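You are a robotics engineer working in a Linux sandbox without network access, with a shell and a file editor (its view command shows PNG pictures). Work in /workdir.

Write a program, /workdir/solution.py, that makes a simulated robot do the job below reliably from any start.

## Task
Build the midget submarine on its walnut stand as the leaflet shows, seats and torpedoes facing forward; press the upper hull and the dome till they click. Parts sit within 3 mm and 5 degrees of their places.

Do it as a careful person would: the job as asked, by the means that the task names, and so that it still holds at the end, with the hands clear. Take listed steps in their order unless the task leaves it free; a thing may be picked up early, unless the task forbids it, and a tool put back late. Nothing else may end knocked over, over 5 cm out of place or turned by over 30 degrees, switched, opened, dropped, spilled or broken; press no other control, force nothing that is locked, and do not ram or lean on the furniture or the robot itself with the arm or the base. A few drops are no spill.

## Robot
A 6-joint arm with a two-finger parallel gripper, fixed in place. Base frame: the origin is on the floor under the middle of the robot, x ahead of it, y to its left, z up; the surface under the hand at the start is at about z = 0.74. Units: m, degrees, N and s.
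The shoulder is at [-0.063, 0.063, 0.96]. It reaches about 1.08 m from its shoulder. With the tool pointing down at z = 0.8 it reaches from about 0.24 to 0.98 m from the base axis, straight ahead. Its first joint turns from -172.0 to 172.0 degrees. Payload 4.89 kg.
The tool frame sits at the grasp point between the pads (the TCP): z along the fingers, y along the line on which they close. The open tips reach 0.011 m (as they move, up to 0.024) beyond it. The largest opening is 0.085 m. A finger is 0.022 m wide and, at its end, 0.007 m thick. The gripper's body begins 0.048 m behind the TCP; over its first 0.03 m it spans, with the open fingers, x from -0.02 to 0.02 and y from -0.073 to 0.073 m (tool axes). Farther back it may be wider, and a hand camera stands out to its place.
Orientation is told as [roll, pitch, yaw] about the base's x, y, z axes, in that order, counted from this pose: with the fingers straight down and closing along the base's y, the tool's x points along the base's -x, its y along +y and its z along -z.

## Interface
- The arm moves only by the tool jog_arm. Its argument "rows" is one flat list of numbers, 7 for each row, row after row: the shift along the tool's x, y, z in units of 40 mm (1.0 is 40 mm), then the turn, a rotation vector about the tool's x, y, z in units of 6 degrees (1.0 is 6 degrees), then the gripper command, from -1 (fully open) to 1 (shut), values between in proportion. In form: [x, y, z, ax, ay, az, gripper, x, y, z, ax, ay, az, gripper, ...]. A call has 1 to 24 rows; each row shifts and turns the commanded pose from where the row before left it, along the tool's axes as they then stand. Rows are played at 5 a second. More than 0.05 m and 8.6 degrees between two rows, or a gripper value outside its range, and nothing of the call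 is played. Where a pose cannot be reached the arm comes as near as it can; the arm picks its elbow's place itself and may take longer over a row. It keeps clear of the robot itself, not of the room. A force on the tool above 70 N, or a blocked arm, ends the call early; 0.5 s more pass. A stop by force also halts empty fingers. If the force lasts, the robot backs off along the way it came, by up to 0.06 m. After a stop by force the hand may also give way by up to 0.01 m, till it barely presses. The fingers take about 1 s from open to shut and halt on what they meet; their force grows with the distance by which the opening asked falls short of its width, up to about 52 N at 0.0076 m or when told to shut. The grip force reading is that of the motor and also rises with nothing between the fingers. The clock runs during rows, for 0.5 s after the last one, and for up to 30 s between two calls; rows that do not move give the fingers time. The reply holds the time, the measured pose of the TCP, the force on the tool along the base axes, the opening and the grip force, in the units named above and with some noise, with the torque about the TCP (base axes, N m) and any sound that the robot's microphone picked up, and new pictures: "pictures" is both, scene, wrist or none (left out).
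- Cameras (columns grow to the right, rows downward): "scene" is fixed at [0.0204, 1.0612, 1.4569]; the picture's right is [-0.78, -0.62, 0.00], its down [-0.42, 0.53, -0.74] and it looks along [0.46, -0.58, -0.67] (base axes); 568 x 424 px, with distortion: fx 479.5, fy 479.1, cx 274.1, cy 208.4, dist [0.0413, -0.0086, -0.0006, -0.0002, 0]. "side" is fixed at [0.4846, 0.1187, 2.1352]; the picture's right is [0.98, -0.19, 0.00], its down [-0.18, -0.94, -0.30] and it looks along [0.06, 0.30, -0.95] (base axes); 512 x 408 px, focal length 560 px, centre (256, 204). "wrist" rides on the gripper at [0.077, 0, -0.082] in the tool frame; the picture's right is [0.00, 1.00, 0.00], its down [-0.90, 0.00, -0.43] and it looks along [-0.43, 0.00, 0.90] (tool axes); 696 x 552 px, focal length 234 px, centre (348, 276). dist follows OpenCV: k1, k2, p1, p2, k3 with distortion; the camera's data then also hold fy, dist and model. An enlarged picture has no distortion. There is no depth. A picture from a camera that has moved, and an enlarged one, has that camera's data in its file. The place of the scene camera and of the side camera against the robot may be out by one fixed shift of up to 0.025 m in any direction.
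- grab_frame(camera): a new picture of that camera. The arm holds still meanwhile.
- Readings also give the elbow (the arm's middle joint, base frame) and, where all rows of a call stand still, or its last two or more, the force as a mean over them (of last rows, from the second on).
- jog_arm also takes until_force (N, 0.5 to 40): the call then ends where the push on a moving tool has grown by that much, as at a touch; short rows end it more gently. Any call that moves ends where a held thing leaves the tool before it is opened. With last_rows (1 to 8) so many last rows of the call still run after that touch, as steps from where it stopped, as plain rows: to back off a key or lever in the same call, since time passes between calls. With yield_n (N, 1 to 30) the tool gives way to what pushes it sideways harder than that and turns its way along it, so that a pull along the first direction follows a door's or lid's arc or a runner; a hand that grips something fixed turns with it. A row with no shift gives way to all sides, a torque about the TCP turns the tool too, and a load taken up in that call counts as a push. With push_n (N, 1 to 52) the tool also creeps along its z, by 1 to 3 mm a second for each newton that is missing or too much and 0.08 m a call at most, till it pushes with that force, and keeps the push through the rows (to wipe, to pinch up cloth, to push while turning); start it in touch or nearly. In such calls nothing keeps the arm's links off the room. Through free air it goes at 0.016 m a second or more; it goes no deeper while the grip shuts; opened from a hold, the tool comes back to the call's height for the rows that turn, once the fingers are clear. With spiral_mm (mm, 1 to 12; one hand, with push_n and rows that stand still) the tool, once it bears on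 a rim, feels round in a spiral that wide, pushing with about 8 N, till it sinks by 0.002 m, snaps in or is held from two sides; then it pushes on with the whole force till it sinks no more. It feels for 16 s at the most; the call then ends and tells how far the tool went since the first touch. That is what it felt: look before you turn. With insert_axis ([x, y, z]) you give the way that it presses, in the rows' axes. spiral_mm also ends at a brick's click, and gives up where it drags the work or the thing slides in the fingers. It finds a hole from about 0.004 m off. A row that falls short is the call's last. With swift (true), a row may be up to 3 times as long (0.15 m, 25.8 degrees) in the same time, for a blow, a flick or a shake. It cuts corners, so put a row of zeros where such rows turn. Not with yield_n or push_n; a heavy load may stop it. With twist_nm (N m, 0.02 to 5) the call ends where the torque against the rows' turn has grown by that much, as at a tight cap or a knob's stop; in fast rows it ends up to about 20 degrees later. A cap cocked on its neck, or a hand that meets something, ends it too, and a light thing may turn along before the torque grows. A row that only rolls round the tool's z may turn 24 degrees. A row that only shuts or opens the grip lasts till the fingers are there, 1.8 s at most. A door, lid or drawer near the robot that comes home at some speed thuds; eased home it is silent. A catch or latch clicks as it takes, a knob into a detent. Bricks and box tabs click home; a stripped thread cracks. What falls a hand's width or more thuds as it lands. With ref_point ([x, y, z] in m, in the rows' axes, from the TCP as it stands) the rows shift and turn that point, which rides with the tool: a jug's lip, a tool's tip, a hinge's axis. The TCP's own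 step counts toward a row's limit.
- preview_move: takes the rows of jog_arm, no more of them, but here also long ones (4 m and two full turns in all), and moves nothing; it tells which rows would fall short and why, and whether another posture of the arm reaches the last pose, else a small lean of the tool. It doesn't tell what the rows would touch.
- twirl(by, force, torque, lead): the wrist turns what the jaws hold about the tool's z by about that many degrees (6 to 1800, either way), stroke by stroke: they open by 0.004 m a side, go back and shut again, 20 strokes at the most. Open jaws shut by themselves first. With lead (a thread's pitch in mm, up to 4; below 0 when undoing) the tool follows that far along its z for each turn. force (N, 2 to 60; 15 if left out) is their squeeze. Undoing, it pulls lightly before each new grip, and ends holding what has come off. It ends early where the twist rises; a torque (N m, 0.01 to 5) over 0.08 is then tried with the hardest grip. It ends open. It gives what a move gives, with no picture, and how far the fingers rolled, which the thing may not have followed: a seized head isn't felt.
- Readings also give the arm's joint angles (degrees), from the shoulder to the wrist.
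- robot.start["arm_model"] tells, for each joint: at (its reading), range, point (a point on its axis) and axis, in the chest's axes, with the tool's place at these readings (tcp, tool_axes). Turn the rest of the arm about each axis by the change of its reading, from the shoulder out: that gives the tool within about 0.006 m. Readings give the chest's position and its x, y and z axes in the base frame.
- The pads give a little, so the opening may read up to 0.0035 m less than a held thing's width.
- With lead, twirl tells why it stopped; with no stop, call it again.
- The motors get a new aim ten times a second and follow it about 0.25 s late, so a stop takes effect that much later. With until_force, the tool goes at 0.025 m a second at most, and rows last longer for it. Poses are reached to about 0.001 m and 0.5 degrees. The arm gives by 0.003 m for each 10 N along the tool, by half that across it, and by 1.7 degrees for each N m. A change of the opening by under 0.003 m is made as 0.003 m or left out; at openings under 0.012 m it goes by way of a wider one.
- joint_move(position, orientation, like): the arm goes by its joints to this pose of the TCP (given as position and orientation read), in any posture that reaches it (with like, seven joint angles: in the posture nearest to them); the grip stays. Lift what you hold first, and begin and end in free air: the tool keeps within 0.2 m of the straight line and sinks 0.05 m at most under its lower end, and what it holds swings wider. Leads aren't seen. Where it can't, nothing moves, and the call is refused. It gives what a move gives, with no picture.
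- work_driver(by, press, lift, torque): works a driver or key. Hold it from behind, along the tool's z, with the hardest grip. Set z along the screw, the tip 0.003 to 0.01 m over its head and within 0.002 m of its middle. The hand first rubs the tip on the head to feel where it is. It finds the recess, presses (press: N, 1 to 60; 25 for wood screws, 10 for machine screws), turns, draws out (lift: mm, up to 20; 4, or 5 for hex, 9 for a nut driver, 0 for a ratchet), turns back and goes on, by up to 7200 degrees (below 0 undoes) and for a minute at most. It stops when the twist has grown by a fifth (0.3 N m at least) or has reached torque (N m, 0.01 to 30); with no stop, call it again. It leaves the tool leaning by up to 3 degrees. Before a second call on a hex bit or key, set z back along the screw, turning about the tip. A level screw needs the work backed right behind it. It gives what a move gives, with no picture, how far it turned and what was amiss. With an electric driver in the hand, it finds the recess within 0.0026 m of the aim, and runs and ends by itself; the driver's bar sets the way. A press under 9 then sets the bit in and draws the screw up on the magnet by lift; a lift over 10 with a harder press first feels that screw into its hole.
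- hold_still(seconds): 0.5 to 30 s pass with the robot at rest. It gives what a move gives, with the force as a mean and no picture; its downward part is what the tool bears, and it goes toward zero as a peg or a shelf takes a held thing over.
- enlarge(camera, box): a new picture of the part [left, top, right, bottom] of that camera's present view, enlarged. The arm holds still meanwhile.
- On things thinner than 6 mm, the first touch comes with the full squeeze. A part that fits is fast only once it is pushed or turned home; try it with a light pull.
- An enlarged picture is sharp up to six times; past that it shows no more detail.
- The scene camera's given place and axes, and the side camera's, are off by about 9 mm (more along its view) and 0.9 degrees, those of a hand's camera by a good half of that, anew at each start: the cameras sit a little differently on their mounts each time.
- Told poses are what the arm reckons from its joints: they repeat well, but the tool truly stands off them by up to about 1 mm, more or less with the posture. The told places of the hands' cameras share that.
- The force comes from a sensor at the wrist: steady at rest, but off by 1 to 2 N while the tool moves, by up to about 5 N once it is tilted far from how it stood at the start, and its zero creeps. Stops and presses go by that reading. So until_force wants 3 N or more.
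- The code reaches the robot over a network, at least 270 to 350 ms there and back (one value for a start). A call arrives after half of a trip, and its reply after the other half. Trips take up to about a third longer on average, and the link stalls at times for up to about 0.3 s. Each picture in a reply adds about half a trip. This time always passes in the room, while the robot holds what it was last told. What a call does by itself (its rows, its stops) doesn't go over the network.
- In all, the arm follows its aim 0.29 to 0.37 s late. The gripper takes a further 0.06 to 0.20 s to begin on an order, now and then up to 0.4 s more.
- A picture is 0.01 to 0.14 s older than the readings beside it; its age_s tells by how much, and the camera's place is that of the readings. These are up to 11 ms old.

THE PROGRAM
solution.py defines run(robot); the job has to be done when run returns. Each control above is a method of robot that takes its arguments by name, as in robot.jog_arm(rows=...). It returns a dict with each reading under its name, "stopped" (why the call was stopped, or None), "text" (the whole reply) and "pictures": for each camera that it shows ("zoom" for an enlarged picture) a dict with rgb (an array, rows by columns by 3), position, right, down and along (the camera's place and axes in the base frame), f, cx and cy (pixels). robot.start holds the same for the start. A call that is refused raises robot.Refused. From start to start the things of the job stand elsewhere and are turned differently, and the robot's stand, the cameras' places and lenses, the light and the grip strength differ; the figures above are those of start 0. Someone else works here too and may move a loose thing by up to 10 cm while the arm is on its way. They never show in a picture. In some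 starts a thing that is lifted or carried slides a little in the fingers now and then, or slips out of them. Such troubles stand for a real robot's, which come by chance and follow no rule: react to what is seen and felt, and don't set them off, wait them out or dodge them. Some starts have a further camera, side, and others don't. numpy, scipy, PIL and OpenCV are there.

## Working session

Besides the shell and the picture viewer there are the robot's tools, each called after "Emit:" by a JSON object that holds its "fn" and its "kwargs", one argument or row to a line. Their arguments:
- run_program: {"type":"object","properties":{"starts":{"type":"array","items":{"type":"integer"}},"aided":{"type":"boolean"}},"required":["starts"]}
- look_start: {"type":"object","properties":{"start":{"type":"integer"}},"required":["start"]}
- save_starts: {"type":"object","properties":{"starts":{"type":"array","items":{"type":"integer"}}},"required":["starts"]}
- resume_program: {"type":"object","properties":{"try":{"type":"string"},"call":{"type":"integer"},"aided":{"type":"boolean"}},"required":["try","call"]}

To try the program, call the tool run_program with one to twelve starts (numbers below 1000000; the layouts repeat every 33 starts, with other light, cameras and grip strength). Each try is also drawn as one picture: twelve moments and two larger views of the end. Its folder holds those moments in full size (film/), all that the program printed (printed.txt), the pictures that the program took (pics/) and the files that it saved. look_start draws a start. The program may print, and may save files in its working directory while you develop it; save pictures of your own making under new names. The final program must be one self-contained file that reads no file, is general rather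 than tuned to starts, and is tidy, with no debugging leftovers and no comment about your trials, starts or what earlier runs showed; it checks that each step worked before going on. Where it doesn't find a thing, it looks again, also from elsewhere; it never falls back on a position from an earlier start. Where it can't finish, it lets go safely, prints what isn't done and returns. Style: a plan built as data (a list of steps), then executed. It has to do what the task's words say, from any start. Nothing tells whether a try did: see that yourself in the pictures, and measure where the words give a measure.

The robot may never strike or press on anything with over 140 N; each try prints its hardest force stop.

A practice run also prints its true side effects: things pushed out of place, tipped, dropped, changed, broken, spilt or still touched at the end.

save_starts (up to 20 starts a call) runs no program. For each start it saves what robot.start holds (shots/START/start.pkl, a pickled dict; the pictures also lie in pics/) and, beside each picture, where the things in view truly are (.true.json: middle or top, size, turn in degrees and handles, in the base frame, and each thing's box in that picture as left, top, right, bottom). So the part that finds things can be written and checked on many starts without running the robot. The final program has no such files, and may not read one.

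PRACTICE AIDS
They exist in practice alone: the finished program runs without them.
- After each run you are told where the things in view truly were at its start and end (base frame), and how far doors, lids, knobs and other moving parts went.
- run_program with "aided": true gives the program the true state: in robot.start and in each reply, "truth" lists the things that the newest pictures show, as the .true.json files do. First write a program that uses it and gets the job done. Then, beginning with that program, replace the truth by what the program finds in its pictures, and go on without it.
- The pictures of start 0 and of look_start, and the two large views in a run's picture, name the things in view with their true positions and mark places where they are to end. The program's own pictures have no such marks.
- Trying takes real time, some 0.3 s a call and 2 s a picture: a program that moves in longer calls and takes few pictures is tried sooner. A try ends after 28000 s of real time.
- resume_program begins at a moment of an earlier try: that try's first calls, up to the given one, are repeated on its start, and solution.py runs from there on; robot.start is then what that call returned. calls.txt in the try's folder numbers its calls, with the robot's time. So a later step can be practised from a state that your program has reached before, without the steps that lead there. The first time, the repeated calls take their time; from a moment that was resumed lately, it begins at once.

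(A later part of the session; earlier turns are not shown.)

```bash
cd /workdir; cat src/00_head.py src/10_geom.py src/20_kit.py
```

```text
"""Builds the midget submarine kit on its walnut stand.

Every part is known as a small solid model. The wrist camera, calibrated against the grid of the
cutting mat, finds each part by fitting that model to its pictures. Lengths are in millimetres.
"""

import contextlib
import copy
import itertools
from collections import Counter, namedtuple
from functools import cached_property, lru_cache

import cv2
import numpy as np
from scipy.optimize import least_squares
from scipy.spatial import ConvexHull
from scipy.spatial.transform import Rotation


# ---------------------------------------------------------------- frames

X, Y, Z = np.eye(3)
RANDOM = np.random.default_rng(0)


def unit(v):
    v = np.asarray(v, float)
    return v / np.maximum(np.linalg.norm(v, axis=-1, keepdims=True), 1e-12)


def spin(vector):
    """Rotation matrix of a rotation vector in radians."""
    return cv2.Rodrigues(np.asarray(vector, float))[0]


def spin_vector(R):
    return Rotation.from_matrix(R[:3, :3]).as_rotvec()


def frame(R=None, t=(0, 0, 0)):
    T = np.eye(4)
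    if R is not None:
        T[:3, :3] = R
    T[:3, 3] = t
    return T


def shift(*t):
    return frame(None, t if len(t) == 3 else t[0])


def turn(axis, degrees):
    return frame(spin(unit(axis) * np.radians(degrees)))


def inverse(T):
    return frame(T[:3, :3].T, -T[:3, :3].T @ T[:3, 3])


def carry(T, points):
    return np.asarray(points, float) @ T[:3, :3].T + T[:3, 3]


def angle(a, b):
    return np.degrees(np.arccos(np.clip(unit(a) @ unit(b), -1, 1)))


def apart(A, B):
    """Distance and angle between two frames."""
    cosine = (np.sum(A[:3, :3] * B[:3, :3]) - 1) / 2
    return np.linalg.norm(A[:3, 3] - B[:3, 3]), np.degrees(np.arccos(np.clip(cosine, -1, 1)))


def swing(a, b):
    """The shortest rotation that takes direction a to direction b."""
    axis = np.cross(unit(a), unit(b))
    if np.linalg.norm(axis) < 1e-9:
        axis = np.cross(a, X if abs(unit(a)[0]) < 0.9 else Y)
    return turn(axis, angle(a, b))


def about(point, T):
    return shift(point) @ T @ shift(-np.asarray(point, float))


def between(A, B, share):
    R = A[:3, :3] @ spin(spin_vector(A[:3, :3].T @ B[:3, :3]) * share)
    return frame(R, A[:3, 3] + (B[:3, 3] - A[:3, 3]) * share)


# ---------------------------------------------------------------- shapes

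def span(value):
    return (-value, value) if np.isscalar(value) else value


def box(x, y, z, bevel=0.0, facets=2):
    """Corners of a box; each size is a range or a half width."""
    corners = np.array([(a, b, c) for a in span(x) for b in span(y) for c in span(z)], float)
    if not bevel:
        return corners
    inward = np.sign(corners.mean(0) - corners)
    ball = unit([d for d in itertools.product(range(facets), repeat=3) if max(d) == facets - 1])
    return np.concatenate([corners + inward * bevel * (1 - d) for d in ball])


def lathe(axis, profile, at=(0, 0, 0), sides=24, arc=(0, 360)):
    """Points of a turned body; the profile lists (place along the axis, radius)."""
    u, v = (X, Y) if axis is Z else (Y, Z)
    angles = np.radians(np.linspace(*arc, sides + 1))[:sides if arc[1] - arc[0] == 360 else None]
    ring = np.outer(np.cos(angles), u) + np.outer(np.sin(angles), v)
    return np.concatenate([np.add(at, axis * s + ring * r) for s, r in profile])


def rod(axis, ends, radius, at=(0, 0, 0), sides=24, arc=(0, 360)):
    return lathe(axis, [(s, radius) for s in span(ends)], at, sides, arc)


def prism(axis, outline, ends):
    """An outline drawn along an axis."""
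    return np.array([np.insert(np.array(p, float), int(np.argmax(axis)), s)
                     for p in outline for s in span(ends)])


def mirrored(outline):
    return [(a, side * b) for a, b in outline for side in (1, -1)]


def tapered(x, y, z, lead):
    """A box whose top edges are cut back by the lead: (along x, along y, down)."""
    (x0, x1), (y0, y1), (z0, z1) = span(x), span(y), z
    return np.r_[box(x, y, (z0, z1 - lead[2])),
                 box((x0 + lead[0], x1 - lead[0]), (y0 + lead[1], y1 - lead[1]), (z1, z1))]


class Solid:
    """The convex hull of some points, less the convex holes cut into it."""

    def __init__(self, points, paint, holes=()):
        self.points, self.colour, self.paint = np.asarray(points, float), paint, PAINT_INDEX[paint]
        self.holes = [Solid(hole, paint) for hole in holes]
        hull = ConvexHull(self.points)
        _, first, face = np.unique(np.round(hull.equations, 4) + 0.0, axis=0,
                                   return_index=True, return_inverse=True)
        self.normals, self.offsets = hull.equations[first, :3], hull.equations[first, 3]
        face = face.ravel()
        self.edges = np.array([(*np.delete(corners, k), face[i], face[j])
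                               for i, corners in enumerate(hull.simplices)
                               for k, j in enumerate(hull.neighbors[i]) if face[i] < face[j]])
        self.triangles = self.points[hull.simplices]
        self.facing = hull.equations[:, :3]
        self.low, self.high = self.points.min(0), self.points.max(0)

    def moved(self, T):
        return Solid(carry(T, self.points), self.colour, [carry(T, hole.points) for hole in self.holes])

    def interval(self, origin, rays):
        """Where rays enter and leave the hull, and through which faces."""
        slope = rays @ self.normals.T
        slope[np.abs(slope) < 1e-9] = 1e-9
        t = -(self.normals @ origin + self.offsets) / slope
        enter, leave = np.where(slope < 0, t, -np.inf), np.where(slope > 0, t, np.inf)
        i, j, rows = enter.argmax(1), leave.argmin(1), np.arange(len(rays))
        return enter[rows, i], leave[rows, j], i, j

    def cast(self, origin, rays):
        near, far, face, _ = self.interval(origin, rays)
        normal = self.normals[face]
        for hole in self.holes:
            start, end, _, face = hole.interval(origin, rays)
            through = (start < near) & (near < end)
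            near = np.where(through, end, near)
            normal[through] = -hole.normals[face[through]]
        return np.where((near < far) & (near > 0), near, np.inf), normal

    def clearance(self, points):
        """How far points lie outside the solid, at least; below zero inside."""
        gap = (points @ self.normals.T + self.offsets).max(1)
        for hole in self.holes:
            gap = np.maximum(gap, -hole.clearance(points))
        return gap


class Shape:
    """A rigid thing made of solids."""

    def __init__(self, solids):
        self.solids = list(solids)
        self.lows = np.array([s.low for s in self.solids])
        self.highs = np.array([s.high for s in self.solids])
        self.low, self.high = self.lows.min(0), self.highs.max(0)
        self.middle = (self.low + self.high) / 2
        points = np.concatenate([s.points for s in self.solids])
        self.corners = points[ConvexHull(points).vertices]
        self.radius = np.linalg.norm(self.corners - self.middle, axis=1).max()

    def cast(self, origin, rays):
        """Depth, paint (-1 for a miss) and normal where unit rays meet the shape."""
        depth, paint = np.full(len(rays), np.inf), np.full(len(rays), -1)
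        normal = np.zeros((len(rays), 3))
        centres = (self.lows + self.highs) / 2 - origin
        reach = np.sum((self.highs - self.lows) ** 2, 1) / 4
        close = (centres @ rays.T) ** 2 >= (np.sum(centres ** 2, 1) - reach)[:, None]
        for solid, chosen in zip(self.solids, close):
            rows = np.flatnonzero(chosen)
            if len(rows):
                t, n = solid.cast(origin, rays[rows])
                nearer = t < depth[rows]
                rows = rows[nearer]
                depth[rows], paint[rows], normal[rows] = t[nearer], solid.paint, n[nearer]
        return depth, paint, normal

    def clearance(self, points, limit=10.0):
        """How far each point lies outside the shape, up to the limit."""
        gap = np.full(len(points), float(limit))
        near = np.flatnonzero(((points > self.low - limit) & (points < self.high + limit)).all(1))
        if len(near):
            points = points[near]
            low, high = points.min(0) - limit, points.max(0) + limit
            for k in np.flatnonzero(((self.highs > low) & (self.lows < high)).all(1)):
                solid = self.solids[k]
                beyond = np.linalg.norm(np.maximum(np.maximum(solid.low - points, points - solid.high), 0), axis=1)
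                rows = np.flatnonzero(beyond < limit)
                if len(rows):
                    least = solid.clearance(points[rows])
                    least = np.where(beyond[rows] > 0, np.maximum(least, beyond[rows]), least)
                    gap[near[rows]] = np.minimum(gap[near[rows]], least)
        return gap

    @cached_property
    def lines(self):
        """Every edge: its two ends, the normals of its faces and whether it belongs to a hole."""
        rows = []
        for solid in self.solids:
            for body in [solid] + solid.holes:
                a, b, left, right = body.edges.T
                rows.append((body.points[a], body.points[b], body.normals[left], body.normals[right],
                             np.full(len(a), body is not solid)))
        return [np.concatenate(column) for column in zip(*rows)]

    def outline(self, eye, spacing):
        """Points on the edges seen from an eye, with the directions along and across each edge."""
        a, b, left, right, hollow = self.lines
        front = np.sum(left * (eye - a), 1) > 0, np.sum(right * (eye - a), 1) > 0
        sharp = np.sum(left * right, 1) < 0.8
        line = np.flatnonzero((front[0] != front[1]) | (sharp & (front[0] | hollow)))
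        seen_length = np.linalg.norm(np.cross(b[line] - a[line], unit(a[line] - eye)), axis=1)
        ends = np.cumsum(seen_length)
        marks = np.arange(spacing / 2, ends[-1], spacing)
        k = np.searchsorted(ends, marks)
        line, share = line[k], 1 - (ends[k] - marks) / seen_length[k]
        points = a[line] + (b[line] - a[line]) * share[:, None]
        along = unit(b[line] - a[line])
        across = unit(np.cross(along, points - eye))
        depth, paint, normal = (v.reshape(2, len(points), *v.shape[1:]) for v in self.cast(
            eye, unit(np.r_[points - 0.12 * across, points + 0.12 * across] - eye)))
        depth = np.minimum(depth, 1e6) - np.linalg.norm(points - eye, axis=1)
        shown = (depth.max(0) > -0.5) & (depth.min(0) > -3) & (depth.min(0) < 3)
        step = np.abs(depth[0] - depth[1]) > 2.5
        crease = np.sum(normal[0] * normal[1], 1) < 0.8
        keep = shown & ((paint[0] != paint[1]) | crease | step) & (paint != PAINT_INDEX["glass"]).all(0)
        return Outline(points[keep], along[keep], across[keep])

    def skin(self, spacing):
        """Points spread over the surface and along its sharp edges."""
        a, b, left, right, _ = self.lines
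        points = [np.concatenate([s.points for s in self.solids])]
        for k in np.flatnonzero((np.sum(left * right, 1) < 0.8) & (np.linalg.norm(b - a, axis=1) > spacing)):
            points.append(np.linspace(a[k], b[k], int(np.linalg.norm(b[k] - a[k]) / spacing) + 2))
        for corners in np.concatenate([s.triangles for s in self.solids]):
            n = int(np.linalg.norm(corners - np.roll(corners, 1, 0), axis=1).max() / spacing) + 1
            i, j = np.triu_indices(n + 1)
            points.append(np.c_[i, j - i, n - j] / n @ corners)
        points = np.concatenate(points)
        points = points[np.abs(self.clearance(points, 1.0)) < 0.05]
        outermost = np.argsort(-np.linalg.norm(points - self.middle, axis=1), kind="stable")
        _, first = np.unique(np.floor(points[outermost] / spacing), axis=0, return_index=True)
        return points[outermost[first]]


Outline = namedtuple("Outline", "points along across")


# ---------------------------------------------------------------- the kit

# Each paint in shade and in full light: brightness, red, blue and the spreads of red and blue,
# on the scales of View.colours.
PAINTS = {
    "mat": ((-0.70, -0.28, -0.11, 0.04, 0.035), (0.25, -0.28, -0.10, 0.035, 0.02)),
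    "table": ((0.00, 0.00, -0.02, 0.025, 0.025), (0.90, 0.00, 0.00, 0.015, 0.015)),
    "red": ((-1.07, 0.72, -0.21, 0.10, 0.04), (0.17, 0.73, -0.01, 0.18, 0.04)),
    "blue": ((-1.07, -0.56, 0.30, 0.10, 0.07), (0.21, -0.34, 0.36, 0.09, 0.05)),
    "green": ((-1.13, -0.42, -0.39, 0.06, 0.04), (0.06, -0.23, -0.26, 0.06, 0.05)),
    "black": ((-1.50, -0.16, -0.04, 0.10, 0.06), (-0.45, -0.02, 0.03, 0.06, 0.04)),
    "orange": ((-0.73, 0.46, -0.60, 0.07, 0.09), (0.35, 0.38, -0.44, 0.03, 0.06)),
    "cream": ((-0.60, 0.03, -0.13, 0.03, 0.04), (0.76, 0.02, -0.08, 0.02, 0.02)),
    "brass": ((-1.20, 0.30, -0.95, 0.20, 0.25), (0.80, 0.10, -0.48, 0.10, 0.16)),
    "steel": ((-0.39, -0.11, -0.08, 0.09, 0.06), (0.77, -0.01, 0.05, 0.06, 0.04)),
    "sky": ((-0.03, -0.19, 0.05, 0.02, 0.02), (0.74, -0.15, 0.08, 0.02, 0.02)),
    "grey": ((-0.30, -0.10, 0.03, 0.03, 0.03), (0.67, -0.05, 0.08, 0.02, 0.02)),
    "slate": ((-0.80, -0.10, 0.06, 0.04, 0.03), (0.12, -0.06, 0.09, 0.02, 0.02)),
    "glass": ((-0.39, -0.21, -0.02, 0.08, 0.05), (0.13, -0.09, 0.04, 0.05, 0.03)),
    "walnut": ((-1.10, 0.28, -0.26, 0.12, 0.07), (0.22, 0.23, -0.08, 0.09, 0.06)),
    "wood": ((-0.50, 0.11, -0.31, 0.04, 0.04), (0.55, 0.14, -0.23, 0.03, 0.03)),
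}
PAINT_INDEX = {name: k for k, name in enumerate(PAINTS)}
SIDES = (1, -1)
MAT = (380.0, 180.0, 10.0)  # half length, half width, thickness
GRID = 20.0
POCKET_FLOOR = -12.0
CRADLE_Y = 47.0
HULL = [(-165, 5.2), (-110, 19.5), (-85.5, 24), (110, 24), (130, 22), (148, 17), (160, 10), (165, 3)]


def pocket_block(half_length, height, paint):
    """The foot by which a fitting stands in the lower hull."""
    return Solid(np.r_[box(half_length, 12.6, (1, height)), box(half_length - 0.8, 11.8, (0, 0))], paint)


def battery():
    yield pocket_block(13.6, 24.4, "red")
    for x, y in itertools.product((-9, -3, 3, 9), (-7, 0, 7)):
        yield Solid(rod(Z, (24.4, 26.8), 1.42, (x, y, 0), 8), "steel")


def motor():
    yield pocket_block(11.6, 13.4, "blue")
    yield Solid(lathe(X, [(-10.55, 9.44), (-9.1, 10.55), (9.1, 10.55), (10.55, 9.44)], (0, 0, 18.55)), "blue")
    for side in SIDES:
        yield Solid(rod(X, 1.1, 10.9, (6 * side, 0, 18.55)), "steel")


def engine():
    yield pocket_block(17.6, 22, "green")
    yield Solid(box(16.23, 6.18, (20, 27.35), 1), "green")
    for x in np.arange(-12.5, 13, 5):
        yield Solid(rod(Z, (27.35, 29.4), 1.52, (x, 0, 0), 8), "steel")
        for side in SIDES:
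            pipe = np.array([(6.18, 26.45), (6.18, 25.05), (11.17, 25.7), (11.17, 24.3)])
            yield Solid(prism(X, pipe * (side, 1), (x - 0.5, x + 0.5)), "brass")
            yield Solid(box((x - 0.5, x + 0.5), (10.2 * side, 11.17 * side), (22, 24.3)), "brass")


def seat():
    yield pocket_block(10.55, 15.6, "black")
    yield Solid(box((-7.1, 9.8), 10.55, (15.3, 20.05), 1.4), "orange")
    yield Solid(box((-10.85, -5.85), 10.45, (15.3, 28.8), 1.4), "orange")


def bulkhead():
    yield Solid(np.r_[box(2.15, 12.6, (1, 12.35)), box(1.35, 11.8, (0, 0))], "cream")
    yield Solid(rod(X, 2.15, 19.5, (0, 0, 12.35), 10, (0, 180)), "cream")


def mast():
    yield Solid(lathe(Z, [(0, 2.3), (1, 2.85), (13.9, 2.85)], sides=16), "black")
    yield Solid(rod(Z, (13.9, 36), 4.92), "black")
    yield Solid(lathe(Z, [(36, 8), (40, 8), (44, 4)]), "black")


def periscope():
    yield Solid(lathe(Z, [(0, 2.3), (1, 2.85), (13.9, 2.85)], sides=16), "steel")
    yield Solid(lathe(Z, [(13.9, 5.48), (34.5, 5.48), (36, 4.55)]), "steel")
    yield Solid(rod(Z, (36, 62), 2.48, sides=16), "steel")
    yield Solid(lathe(Z, [(62, 3.6), (68.5, 3.6), (70, 2.6)], sides=16), "steel")


def dome():
    yield Solid(rod(Z, (0, 9), 10.9, sides=32), "black", [rod(Z, (-0.1, 7), 7.4)])
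    yield Solid(lathe(Z, [(9, 10.87), (14.1, 9.55), (17.9, 6.2), (20.85, 1.9)], sides=32), "sky")


def fin():
    yield Solid(box(14, 6.45, (0, 10.7)), "grey", [box(9.5, 3.5, (-0.1, 7.5))])
    yield Solid(prism(Y, [(-14, 10.7), (14, 10.7), (-2.9, 33.7), (-14, 33.7)], 1.86), "grey")


def propeller():
    yield Solid(rod(X, 6, 14.9, sides=32), "brass", [rod(X, 6.1, 12.9, sides=32)])
    yield Solid(rod(X, 6, 4.7, sides=16), "brass", [rod(X, 6.1, 2.8, sides=16)])


def tower():
    plan = mirrored([(-40.4, 4.3), (-28, 12), (-8, 15), (24, 15), (37.1, 9.9), (42, 3)])
    holes = [rod(Z, (17.5, 32), 3.4, (28 * side, 0, 0), 16) for side in SIDES]
    yield Solid(prism(Z, plan, (0, 31.85)), "grey", holes + [box(20.5, 5.5, (-0.1, 7.5))])
    yield Solid(lathe(Z, [(31.85, 6.95), (36.6, 6.95), (38, 6)]), "slate")


def casing():
    plan = mirrored([(-30.85, 8.93), (9, 8.93), (30.85, 1.9)])
    yield Solid(prism(Z, plan, (0, 12.6)), "slate", [box((-18.4, 12.6), 4.5, (-0.1, 7.5))])
    yield Solid(rod(Z, (12.6, 12.9), 3.6, (-14.5, 0, 0), 16), "brass")


def nameplate():
    yield Solid(np.r_[box(35, 2.04, (1.35, 23.4)), box(34, 1, (0, 0))], "brass")


def torpedo():
    yield Solid(lathe(X, [(-92.5, 1.5), (-66.8, 7.15), (-52.6, 9.08), (65.8, 9.08)]), "grey")
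    yield Solid(lathe(X, [(65.8, 9.08), (80.6, 8.94), (89.2, 8.03), (96.3, 6.03), (101.3, 2.8)]), "red")
    yield Solid(rod(X, (-99.6, -92.5), 9.05), "grey")


def lower_hull():
    yield Solid(lathe(X, HULL, sides=12, arc=(180, 360)), "slate", [box((-83, 108), 13, (POCKET_FLOOR, 0.1))])
    yield Solid(box((-60, 80), 7.8, (-33.9, -20)), "slate")
    yield Solid(rod(X, (-180, -164), 2, (0, 0, -2.1), 12), "steel")
    for x in (-100, 125):
        yield Solid(lathe(Z, [(0, 3), (5.5, 3), (7, 2)], (x, 0, 0), 12), "slate")
    for x in (-57.5, -18.5, -10.5, 14.5, 39.5, 47.5, 78.5):
        yield Solid(tapered((x - 1.5, x + 1.5), 13, (POCKET_FLOOR, 0), (0.75, 0, 1.2)), "cream")
    for x in (-40, 60):
        for side in SIDES:
            yield Solid(box((x - 3, x + 3), (12 * side, 59.4 * side), (-27.9, -24.3)), "slate")
            yield Solid(box((x - 3, x + 3), (12 * side, 20.6 * side), (-24.3, -12)), "slate")
        for y in np.outer(SIDES, (CRADLE_Y - 10.95, CRADLE_Y + 10.95)).ravel():
            yield Solid(tapered((x - 3, x + 3), (y - 1.5, y + 1.5), (-24.4, -13.75), (0.8, 0.8, 1.5)), "slate")


def upper_hull():
    def shell(profile, paint):
        return Solid(lathe(X, profile, sides=12, arc=(0, 180)), paint)

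    yield shell(HULL[:3] + [(-82.8, 24)], "grey")
    yield shell([(108.3, 24)] + HULL[3:], "grey")
    yield shell([(-82.8, 23.7), (108.3, 23.7)], "glass")
    for x in (-14.3, 43.6):
        yield shell([(x - 1.6, 24.6), (x + 1.6, 24.6)], "grey")
    yield Solid(prism(X, [(-12, 20.9), (12, 20.9), (-6.2, 23.3), (6.2, 23.3), (0, 24.1)], (-82.8, 108.3)), "grey")
    yield Solid(box((-70, 122), 9, (20, 26.8)), "grey")
    yield Solid(box((-151.8, -118.4), 5.6, (3, 18)), "grey")
    for x, y, z in (((-8, 32), 5, (26.8, 33.8)), ((75, 105), 4, (26.8, 33.8)), ((-144, -126), 2.9, (18, 25))):
        yield Solid(tapered(x, y, z, (1, 1, 1.3)), "slate")


def stand():
    yield Solid(box(124.85, (-21.8, 84.85), (0, 18.1), 3.1, 3), "walnut")
    yield Solid(box(39.8, (-18.85, -7.25), (18.1, 25.65)), "walnut", [box(35.45, (-15.6, -10.55), (19.3, 25.9))])
    for pillar in ((-65.8, -40.25), (60.25, 85.8)):
        yield Solid(box(pillar, (28.15, 51.85), (18.1, 45.7)), "brass", [box((-60.4, 80.4), (31.65, 48.35), (37.4, 46))])


def tip_depth(opening):
    """How far the finger tips reach beyond the TCP."""
    return np.sqrt(57.5 ** 2 - (opening / 2 - 5.7) ** 2) - 33


CAMERA_MOUNT = frame(np.array([(0, 1, 0), (-0.903, 0, -0.4297), (-0.4297, 0, 0.903)]).T, (76.9, 0, -82.2))


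@lru_cache(maxsize=None)
def gripper(opening):
    """The hand in the tool's frame; its first two solids are the pads."""
    def pivot(y, z, radius=5.0):
        return [(y + radius * np.cos(a), z + radius * np.sin(a)) for a in np.arange(8) * np.pi / 4]

    y, tip = opening / 2, tip_depth(opening)
    crank = 0.508 - np.arcsin((y - 5.7) / 57.5)
    knuckle = pivot(30.6 + 32.1 * np.cos(crank), -83.5 + 32.1 * np.sin(crank))
    inner, outer = pivot(y + 7.5, tip - 44.5), pivot(y + 25.5, tip - 51)
    links = [([(y, tip), (y + 7.5, tip), (y, tip - 37.5), (y + 7.5, tip - 37.5)], 11),
             ([(y + 7.5, tip - 8), (y + 12.5, tip - 9), (y + 13.5, tip - 19)] + inner + outer, 7.5),
             (outer + knuckle, 13.5), (inner + pivot(13.2, -77.5, 6), 17.5)]
    bodies = [prism(X, np.array(outline) * (side, 1), half) for outline, half in links for side in SIDES]
    bodies += [rod(Z, (-290, -105), 40, sides=12), np.r_[rod(Z, (-105, -105), 38, sides=12), box(19, 30, (-64, -64))],
               box((-60, -33), 17, (-123, -78)), carry(CAMERA_MOUNT, box(17, 17, (-30, -8))),
               prism(Y, [(30, -122), (30, -138), (85, -92), (85, -108)], 8)]
    return Shape(Solid(points, "black") for points in bodies)
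```

```bash
cd /workdir; cat src/30_arm.py src/40_camera.py
```

```text
# ---------------------------------------------------------------- the arm

DOWN = np.diag([-1.0, 1.0, -1.0])
FULL_OPENING = 85.0
ROWS_PER_CALL = 24
GIVE = 0.3  # millimetres by which the arm gives for each newton


class Trouble(Exception):
    """Something that keeps the present step from going on as planned."""


class Linkage:
    """The arm's geometry in the posture that it starts in."""

    def __init__(self, start):
        model = start["arm_model"]
        joints = [k for k, axis in enumerate(model["axis"]) if any(axis)]
        axis = np.array(model["axis"])[joints]
        *point, tcp = 1000 * (np.r_[np.array(model["point"])[joints], [model["tcp"]]] + start["chest position"])
        self.limits = np.array(model["range"])[joints]
        self.shoulder = point[0]
        self.side = (point[4] - point[0]) @ axis[1]
        self.upper, self.fore = (np.linalg.norm(np.cross(point[k + 1] - point[k], axis[1])) for k in (1, 2))
        self.wrist = (point[4] - point[5]) @ axis[4]
        self.hand = (tcp - point[4]) @ axis[5]

    def solve(self, poses):
        """For a stack of tool poses: joint angles, reach to spare and the middles of the arm's last housings."""
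        x, y, z, tcp = np.moveaxis(poses[:, :3], 2, 0)
        hub = tcp - self.hand * z
        flat = (hub - self.shoulder)[:, :2]
        radius = np.maximum(np.linalg.norm(flat, axis=1), self.side + 1)
        base = np.arctan2(flat[:, 1], flat[:, 0]) - np.arcsin(self.side / radius)
        ahead = np.c_[np.cos(base), np.sin(base), 0 * base]
        left = np.cross(Z, ahead)
        back = unit(np.cross(left, z))
        knee = hub + self.wrist * back
        out, up = np.sum((knee - self.shoulder) * ahead, 1), knee[:, 2] - self.shoulder[2]
        stretch = np.hypot(out, up)
        cosine = (stretch ** 2 - self.upper ** 2 - self.fore ** 2) / (2 * self.upper * self.fore)
        elbow = np.arccos(np.clip(cosine, -1, 1))
        lift = np.arctan2(out, up) - np.arctan2(self.fore * np.sin(elbow), self.upper + self.fore * np.cos(elbow))
        slant = np.arctan2(-np.sum(back * ahead, 1), -back[:, 2])
        angles = np.degrees(np.c_[base, lift, elbow, lift + elbow + np.pi / 2 - slant,
                                  np.arccos(np.clip(np.sum(z * left, 1), -1, 1)),
                                  np.arctan2(-np.sum(back * y, 1), np.sum(back * x, 1))])
        heel = knee - 0.95 * self.side * left
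        forearm = ahead * np.sin(lift + elbow)[:, None] + Z * np.cos(lift + elbow)[:, None]
        housings = np.stack([hub, knee, heel, heel - 110 * forearm, heel - 220 * forearm], 1)
        return angles, self.upper + self.fore - stretch, housings

    def reaches(self, poses, spare=4.0):
        angles, slack, _ = self.solve(poses)
        within = ((angles > self.limits[:, 0] + 4) & (angles < self.limits[:, 1] - 4)).all(1)
        return within & (slack > spare) & (np.abs(angles[:, 4] - 90) < 72)

    def blend(self, A, B, shares):
        """Poses on the straight line from A to B that turn the way the wrist's joints do."""
        a, b = self.solve(np.array([A, B]))[0]
        poses = []
        for share in shares:
            base, lift, elbow, bend, yaw, roll = a + (b - a) * share
            pose = (turn(Z, base) @ turn(Y, lift + elbow - bend) @ turn(X, 90 - yaw)
                    @ frame(DOWN) @ turn(Z, roll))
            pose[:3, 3] = A[:3, 3] + (B[:3, 3] - A[:3, 3]) * share
            poses.append(pose)
        return poses


class Arm:
    """Moves the tool through poses and keeps the newest readings.

    Rows shift the commanded pose, which the tool reaches only to about a millimetre; the aim is the
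    running estimate of that pose.
    """

    def __init__(self, robot):
        self.robot, self.linkage, self.clicks = robot, Linkage(robot.start), 0
        self.note(robot.start)
        self.asked, self.aim, self.steady = self.opening, self.pose, 0
        self.load = self.hold = None

    @property
    def load_pose(self):
        return self.pose @ inverse(self.hold)

    def note(self, reply):
        R = Rotation.from_euler("xyz", reply["orientation"], degrees=True).as_matrix() @ DOWN
        self.pose = frame(R, 1000 * np.array(reply["position"]))
        self.opening = 1000 * reply["opening"]
        self.force = np.array(reply["wrist_force"])
        self.clicks += any(sound in str(reply.get("heard")) for sound in ("snap", "click"))
        self.reply = reply
        return reply

    def line(self, A, B, step=45.0, degrees=7.6):
        """The poses after A on the way to B, a row apart."""
        a, b = self.linkage.solve(np.array([A, B]))[0]
        count = max(1, int(np.ceil(max(apart(A, B)[0] / step, np.abs(b - a)[4:].max() / degrees))))
        while True:
            poses = self.linkage.blend(A, B, np.arange(1, count + 1) / count)
            if max(apart(P, Q)[1] for P, Q in zip([A] + poses, poses)) <= degrees:
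                return poses
            count += 1

    def play(self, poses, rest=0, **options):
        """Sends poses as rows, each told from the one before; returns why it was stopped, if it was."""
        poses = [self.aim, *poses]
        poses += poses[-1:] * rest
        grip = float(np.clip(1 - 2 * self.asked / FULL_OPENING, -1, 1))
        steps = [inverse(A) @ B for A, B in zip(poses, poses[1:])]
        rows = [[*step[:3, 3] / 40, *np.degrees(spin_vector(step)) / 6, grip] for step in steps]
        for first in range(0, len(rows), ROWS_PER_CALL):
            chunk = np.ravel(rows[first:first + ROWS_PER_CALL]).tolist()
            try:
                stopped = self.note(self.robot.jog_arm(rows=chunk, **options))["stopped"]
            except self.robot.Refused as refusal:
                self.aim = self.pose
                raise Trouble(f"the move was refused: {refusal}") from None
            if stopped:
                break
        if stopped or np.any(np.greater(apart(poses[-1], self.pose), (2, 1))):
            self.aim, self.steady = self.pose, 0
        else:
            self.steady = 0 if apart(poses[0], poses[-1])[0] > 60 else min(self.steady + 1, 4)
            self.aim = between(poses[-1], self.pose, 1 / (self.steady + 1))
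        if self.load and (self.opening < self.asked + 1.5 or "left the tool" in (stopped or "")):
            self.load = None
            raise Trouble("it slipped out of the fingers")
        return stopped

    def move(self, *goals, step=45.0):
        """Goes through free air, from goal to goal."""
        poses = [self.aim]
        for goal in goals:
            if np.any(np.greater(apart(poses[-1], goal), 0.02)):
                poses += self.line(poses[-1], goal, step) + [goal]
        stopped = self.play(poses[1:] or goals[-1:])
        if stopped or np.any(np.greater(apart(self.pose, goals[-1]), (8, 3))):
            raise Trouble(stopped or "the arm fell short of its aim")

    def settle(self, goal, way, points, tolerance):
        """Comes at a pose anew till some points of the tool's frame are that close to their lines along the way."""
        for attempt in range(10):
            errors = np.cross(carry(self.pose, points) - carry(goal, points), way)
            if np.linalg.norm(errors, axis=1).max() < tolerance * (1 + attempt / 8):
                break
            aside = shift(3.5 * unit(np.cross(way, RANDOM.normal(size=3))) - 4 * way)
            askew = turn(RANDOM.normal(size=3), 1.2 * (np.ptp(points, axis=0).max() > 80))
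            if stopped := self.play([*self.line(self.aim, aside @ goal @ askew, 12), goal], rest=2):
                raise Trouble(stopped)

    def feel(self, goal, force, step):
        """Goes slowly towards a pose; tells whether it met something on the way."""
        return bool(self.play(self.line(self.aim, goal, step), rest=1, until_force=force))

    def press(self, way, force, free, reach):
        """Pushes with up to a force over the free reading and within a reach, till it clicks, and eases off.

        Returns the pose at the hardest push.
        """
        def felt():
            return (free - self.force) @ way

        start, clicks = self.pose, self.clicks
        for _ in range(12):
            if felt() > force - 1.5 or self.clicks > clicks or (self.pose - start)[:3, 3] @ way > reach:
                break
            self.play(self.line(self.aim, shift(way * np.clip(GIVE * (force - felt()), 1.2, 3)) @ self.aim, 1.5), rest=2)
        deepest = self.pose
        for _ in range(6):
            if felt() < 3:
                break
            self.play(self.line(self.aim, shift(-way * max(GIVE * felt(), 1.2)) @ self.aim, 3), rest=2)
        return deepest

    def set_opening(self, opening):
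        self.asked = float(np.clip(opening, 0, FULL_OPENING))
        self.play([], rest=2)


# ---------------------------------------------------------------- the camera

TABLE_HEIGHT = 740.0


def colour_cast(rgb):
    """The logarithmic tint of a picture's brightest surfaces, which are taken to be white."""
    colours = np.log(cv2.blur(rgb, (5, 5))[::4, ::4].reshape(-1, 3) + 6.0)
    colours = colours[colours.max(1) < np.log(256)]
    white = np.median(colours[colours.sum(1) >= np.percentile(colours.sum(1), 88)], axis=0)
    return (white - white.mean()).astype(np.float32)


class View:
    """A picture with the pose of the camera that took it."""

    def __init__(self, picture, cast=None):
        self.rgb, self.f = picture["rgb"], picture["f"]
        self.cast = colour_cast(self.rgb) if cast is None else cast
        self.centre = np.array([picture["cx"], picture["cy"]]) - 0.5
        self.size = np.array(self.rgb.shape[1::-1])
        self.pose = frame(np.array([picture["right"], picture["down"], picture["along"]]).T,
                          1000 * np.array(picture["position"]))
        self.tool, self.screens = None, []

    @property
    def eye(self):
        return self.pose[:3, 3]

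    def project(self, points):
        local = (points - self.eye) @ self.pose[:3, :3]
        return local[..., :2] / np.maximum(local[..., 2:], 1.0) * self.f + self.centre

    def shows(self, pixels, margin=1):
        return ((pixels >= margin) & (pixels <= self.size - 1 - margin)).all(-1)

    def rays(self, pixels):
        slopes = (pixels - self.centre) / self.f
        return unit(np.concatenate([slopes, np.ones_like(slopes[..., :1])], -1) @ self.pose[:3, :3].T)

    def on_level(self, pixels, height):
        rays = self.rays(pixels)
        return self.eye + rays * ((height - self.eye[2]) / np.minimum(rays[..., 2:], -1e-3))

    @property
    def tones(self):
        """Logarithmic colours with the cast taken out."""
        rgb = cv2.GaussianBlur(self.rgb.astype(np.float32), (0, 0), 0.9)
        tones = np.log(rgb + 6) - self.cast
        glare = (rgb.max(2) > 251) & (rgb.min(2) > 170)
        tones[glare] = tones[glare].max(1, keepdims=True)
        return tones

    @cached_property
    def shades(self):
        """Colours on a scale where the grain is about even."""
        return cv2.GaussianBlur(np.sqrt(self.rgb + np.float32(4)), (0, 0), 0.8)

    @property
    def greenness(self):
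        """One where the picture has the hue of the cutting mat, else zero."""
        red, green, blue = np.moveaxis(self.tones, 2, 0)
        return ((green - red > 0.1) & (green - blue > 0.02) & (blue - red > 0.03)).astype(np.float32)

    @property
    def whiteness(self):
        """One where the picture has the colour of the table, else zero."""
        red, blue, light = cv2.split(self.colours)
        return ((np.abs(red) < 0.06) & (np.abs(blue) < 0.06) & (light > 0.1)).astype(np.float32)

    @property
    def colours(self):
        """Red and blue against green, and the brightness against that of the mat, all logarithmic."""
        red, green, blue = np.moveaxis(self.tones, 2, 0)
        light, mat = (red + green + blue) / 3, self.greenness > 0
        level = np.percentile(light[mat], 60) if mat.mean() > 0.04 else np.percentile(light, 80) - 0.65
        return np.dstack([red - green, blue - green, light - level])


def sample(image, pixels):
    """An image's values at any array of pixel places."""
    flat = pixels.reshape(-1, 2).astype(np.float32)
    padded = np.zeros((len(flat) // 1024 + 1, 1024, 2), np.float32)
    padded.reshape(-1, 2)[:len(flat)] = flat
    values = cv2.remap(image, padded, None, cv2.INTER_LINEAR, borderMode=cv2.BORDER_REPLICATE)
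    return values.reshape(-1, *image.shape[2:])[:len(flat)].reshape(*pixels.shape[:-1], *image.shape[2:])


class Camera:
    """The wrist camera."""

    def __init__(self, arm):
        self.arm, self.mount = arm, CAMERA_MOUNT
        self.lens = View(arm.robot.start["pictures"]["wrist"])

    def stance(self, target, heading, slant, distance, rise=20.0):
        """The tool pose that shows a target from a heading, this far above the picture's middle."""
        bearing = turn(Z, heading)
        sight = carry(bearing @ turn(Y, -slant), -Z)
        lean = angle(CAMERA_MOUNT[:3, 2], Z)
        pose = bearing @ turn(Y, lean - slant - rise) @ frame(DOWN)
        pose[:3, 3] = target - sight * distance - pose[:3, :3] @ self.mount[:3, 3]
        return pose

    def shoot(self, corner=(0, 0), zoom=1.0):
        """A picture of a part of the present view, enlarged."""
        size = np.round(self.lens.size / zoom)
        corner = np.clip(np.round(corner), 0, self.lens.size - size)
        reply = self.arm.robot.enlarge(camera="wrist", box=[int(v) for v in (*corner, *(corner + size))])
        view = View(reply["pictures"]["zoom"], self.lens.cast)
        view.pose, view.tool = self.arm.pose @ self.mount, self.arm.pose
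        view.screens = [(gripper(round(self.arm.opening)), self.arm.pose)]
        if self.arm.load:
            view.screens.append((self.arm.load.kind.shape, self.arm.load_pose))
        return view

    def frame_up(self, points, most=6.0):
        """A picture enlarged as far as still shows these points."""
        self.lens.pose = self.arm.pose @ self.mount
        pixels = np.clip(self.lens.project(points), 0, self.lens.size)
        zoom = np.clip((self.lens.size / (np.ptp(pixels, axis=0) + 8)).min(), 1, most)
        return self.shoot((pixels.min(0) + pixels.max(0) - self.lens.size / zoom) / 2, zoom)


def rough_mat(views):
    """The mat's frame to a few centimetres: where its rectangle covers the most green."""
    height, cell = TABLE_HEIGHT + MAT[2], 10.0
    ground = np.stack(np.meshgrid(np.arange(-600, 1400, cell), np.arange(-1300, 1300, cell), [height]), -1)[:, :, 0]
    votes = np.zeros(ground.shape[:2], np.float32)
    for view in views:
        pixels = view.project(ground)
        votes += view.shows(pixels) * (sample(view.greenness, pixels) - 0.1)
    offsets = np.stack(np.meshgrid(*[np.arange(-430, 431, cell)] * 2, [0]), -1)[:, :, 0]
    trials = []
    for yaw in range(0, 180, 3):
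        inside = (np.abs(carry(turn(Z, -yaw), offsets)[..., :2]) <= MAT[:2]).all(-1)
        cover = cv2.filter2D(votes, -1, (inside / inside.sum()).astype(np.float32))
        trials.append((cover.max(), shift(ground.reshape(-1, 3)[cover.argmax()]) @ turn(Z, yaw)))
    cover, mat = max(trials, key=lambda trial: trial[0])
    if cover < 0.15:
        raise Trouble("the mat is not in sight")
    return mat if mat[:2, 1] @ mat[:2, 3] > 0 else mat @ turn(Z, 180)


def line_marks(view, mat, reach, rim):
    """Pixels on the mat's rim or grid lines, with the axis across each line and its place on that axis."""
    spots = np.array([(axis, place, along) for axis in (0, 1)
                      for place in (span(MAT[axis]) if rim else np.arange(GRID - MAT[axis], MAT[axis], GRID))
                      for along in np.arange(GRID / 2 - MAT[1 - axis], MAT[1 - axis], GRID)])
    axis, place = spots[:, 0].astype(int), spots[:, 1]
    across, along = np.eye(3)[axis], np.eye(3)[1 - axis]
    middles = across * place[:, None] + along * spots[:, 2:]
    across = across * np.where(place < 0, -1, 1)[:, None]
    world = carry(mat, middles)
    seen = view.shows(view.project(world), 12) & (np.linalg.norm(world - view.eye, axis=1) < 450)
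    axis, place, across, along, middles = (v[seen] for v in (axis, place, across, along, middles))
    band, width = (8.0, 20) if rim else (1.5, 15)
    steps = np.arange(-reach - band, reach + band + 0.01, band / width)
    pixels = view.project(carry(mat, middles[:, None, None] + across[:, None, None] * steps[:, None, None]
                                + along[:, None, None] * np.arange(-4, 4.1, 2)[:, None]))
    green, rows = sample(view.greenness, pixels).mean(2), np.arange(len(axis))
    if rim:
        inside, outside = (np.cumsum(shares, 1) / width for shares in (green, sample(view.whiteness, pixels).mean(2)))
        contrast = (inside[:, width:-width] - inside[:, :-2 * width]) * (outside[:, 2 * width:] - outside[:, width:-width])
        best = width + contrast.argmax(1)
        clear = (contrast.max(1) > 0.6) & view.shows(pixels[rows, best, 0], 6)
    else:
        light = sample(view.tones, pixels).mean((2, 3))
        best = width + (2 * light[:, width:-width] - light[:, :-2 * width] - light[:, 2 * width:]).argmax(1)
        contrast = light[rows, best] - np.maximum(light[rows, best - width], light[rows, best + width])
        clear = (contrast > 0.03) & (green.mean(1) > 0.7)
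    return view.project(carry(mat, middles + across * steps[best, None]))[clear], axis[clear], place[clear]


def calibrate(wide, close, mat):
    """The camera's true mount and the mat's frame, from the mat's rim and then from its grid."""
    def unpack(x):
        mount = CAMERA_MOUNT @ frame(spin(x[:3] / 200), x[3:6])
        for view in wide + close:
            view.pose = view.tool @ mount
        return mount, mat @ shift(x[6:9]) @ turn(Z, x[9] / 5)

    def errors(x):
        guess = unpack(x)[1]
        found = [carry(inverse(guess), view.on_level(pixels, guess[2, 3]))[np.arange(len(axis)), axis] - place
                 for view, (pixels, axis, place) in zip(views, marks)]
        return np.concatenate(found + [x[[0, 1, 2, 3, 4, 5, 8]] * reach / 100] * 8)

    x = np.zeros(10)
    for views, reach in ((wide, 50), (wide, 20), (wide, 8), (close, 5), (close, 2.5), (wide + close, 1.5)):
        marks = [line_marks(view, unpack(x)[1], reach, rim=views is wide) for view in views]
        x = least_squares(errors, x, loss="cauchy", f_scale=reach / 7).x
    left = np.abs(errors(x))
    if len(left) < 300 or np.median(left) > 0.3:
        raise Trouble("the grid does not fit the pictures")
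    return unpack(x)
```

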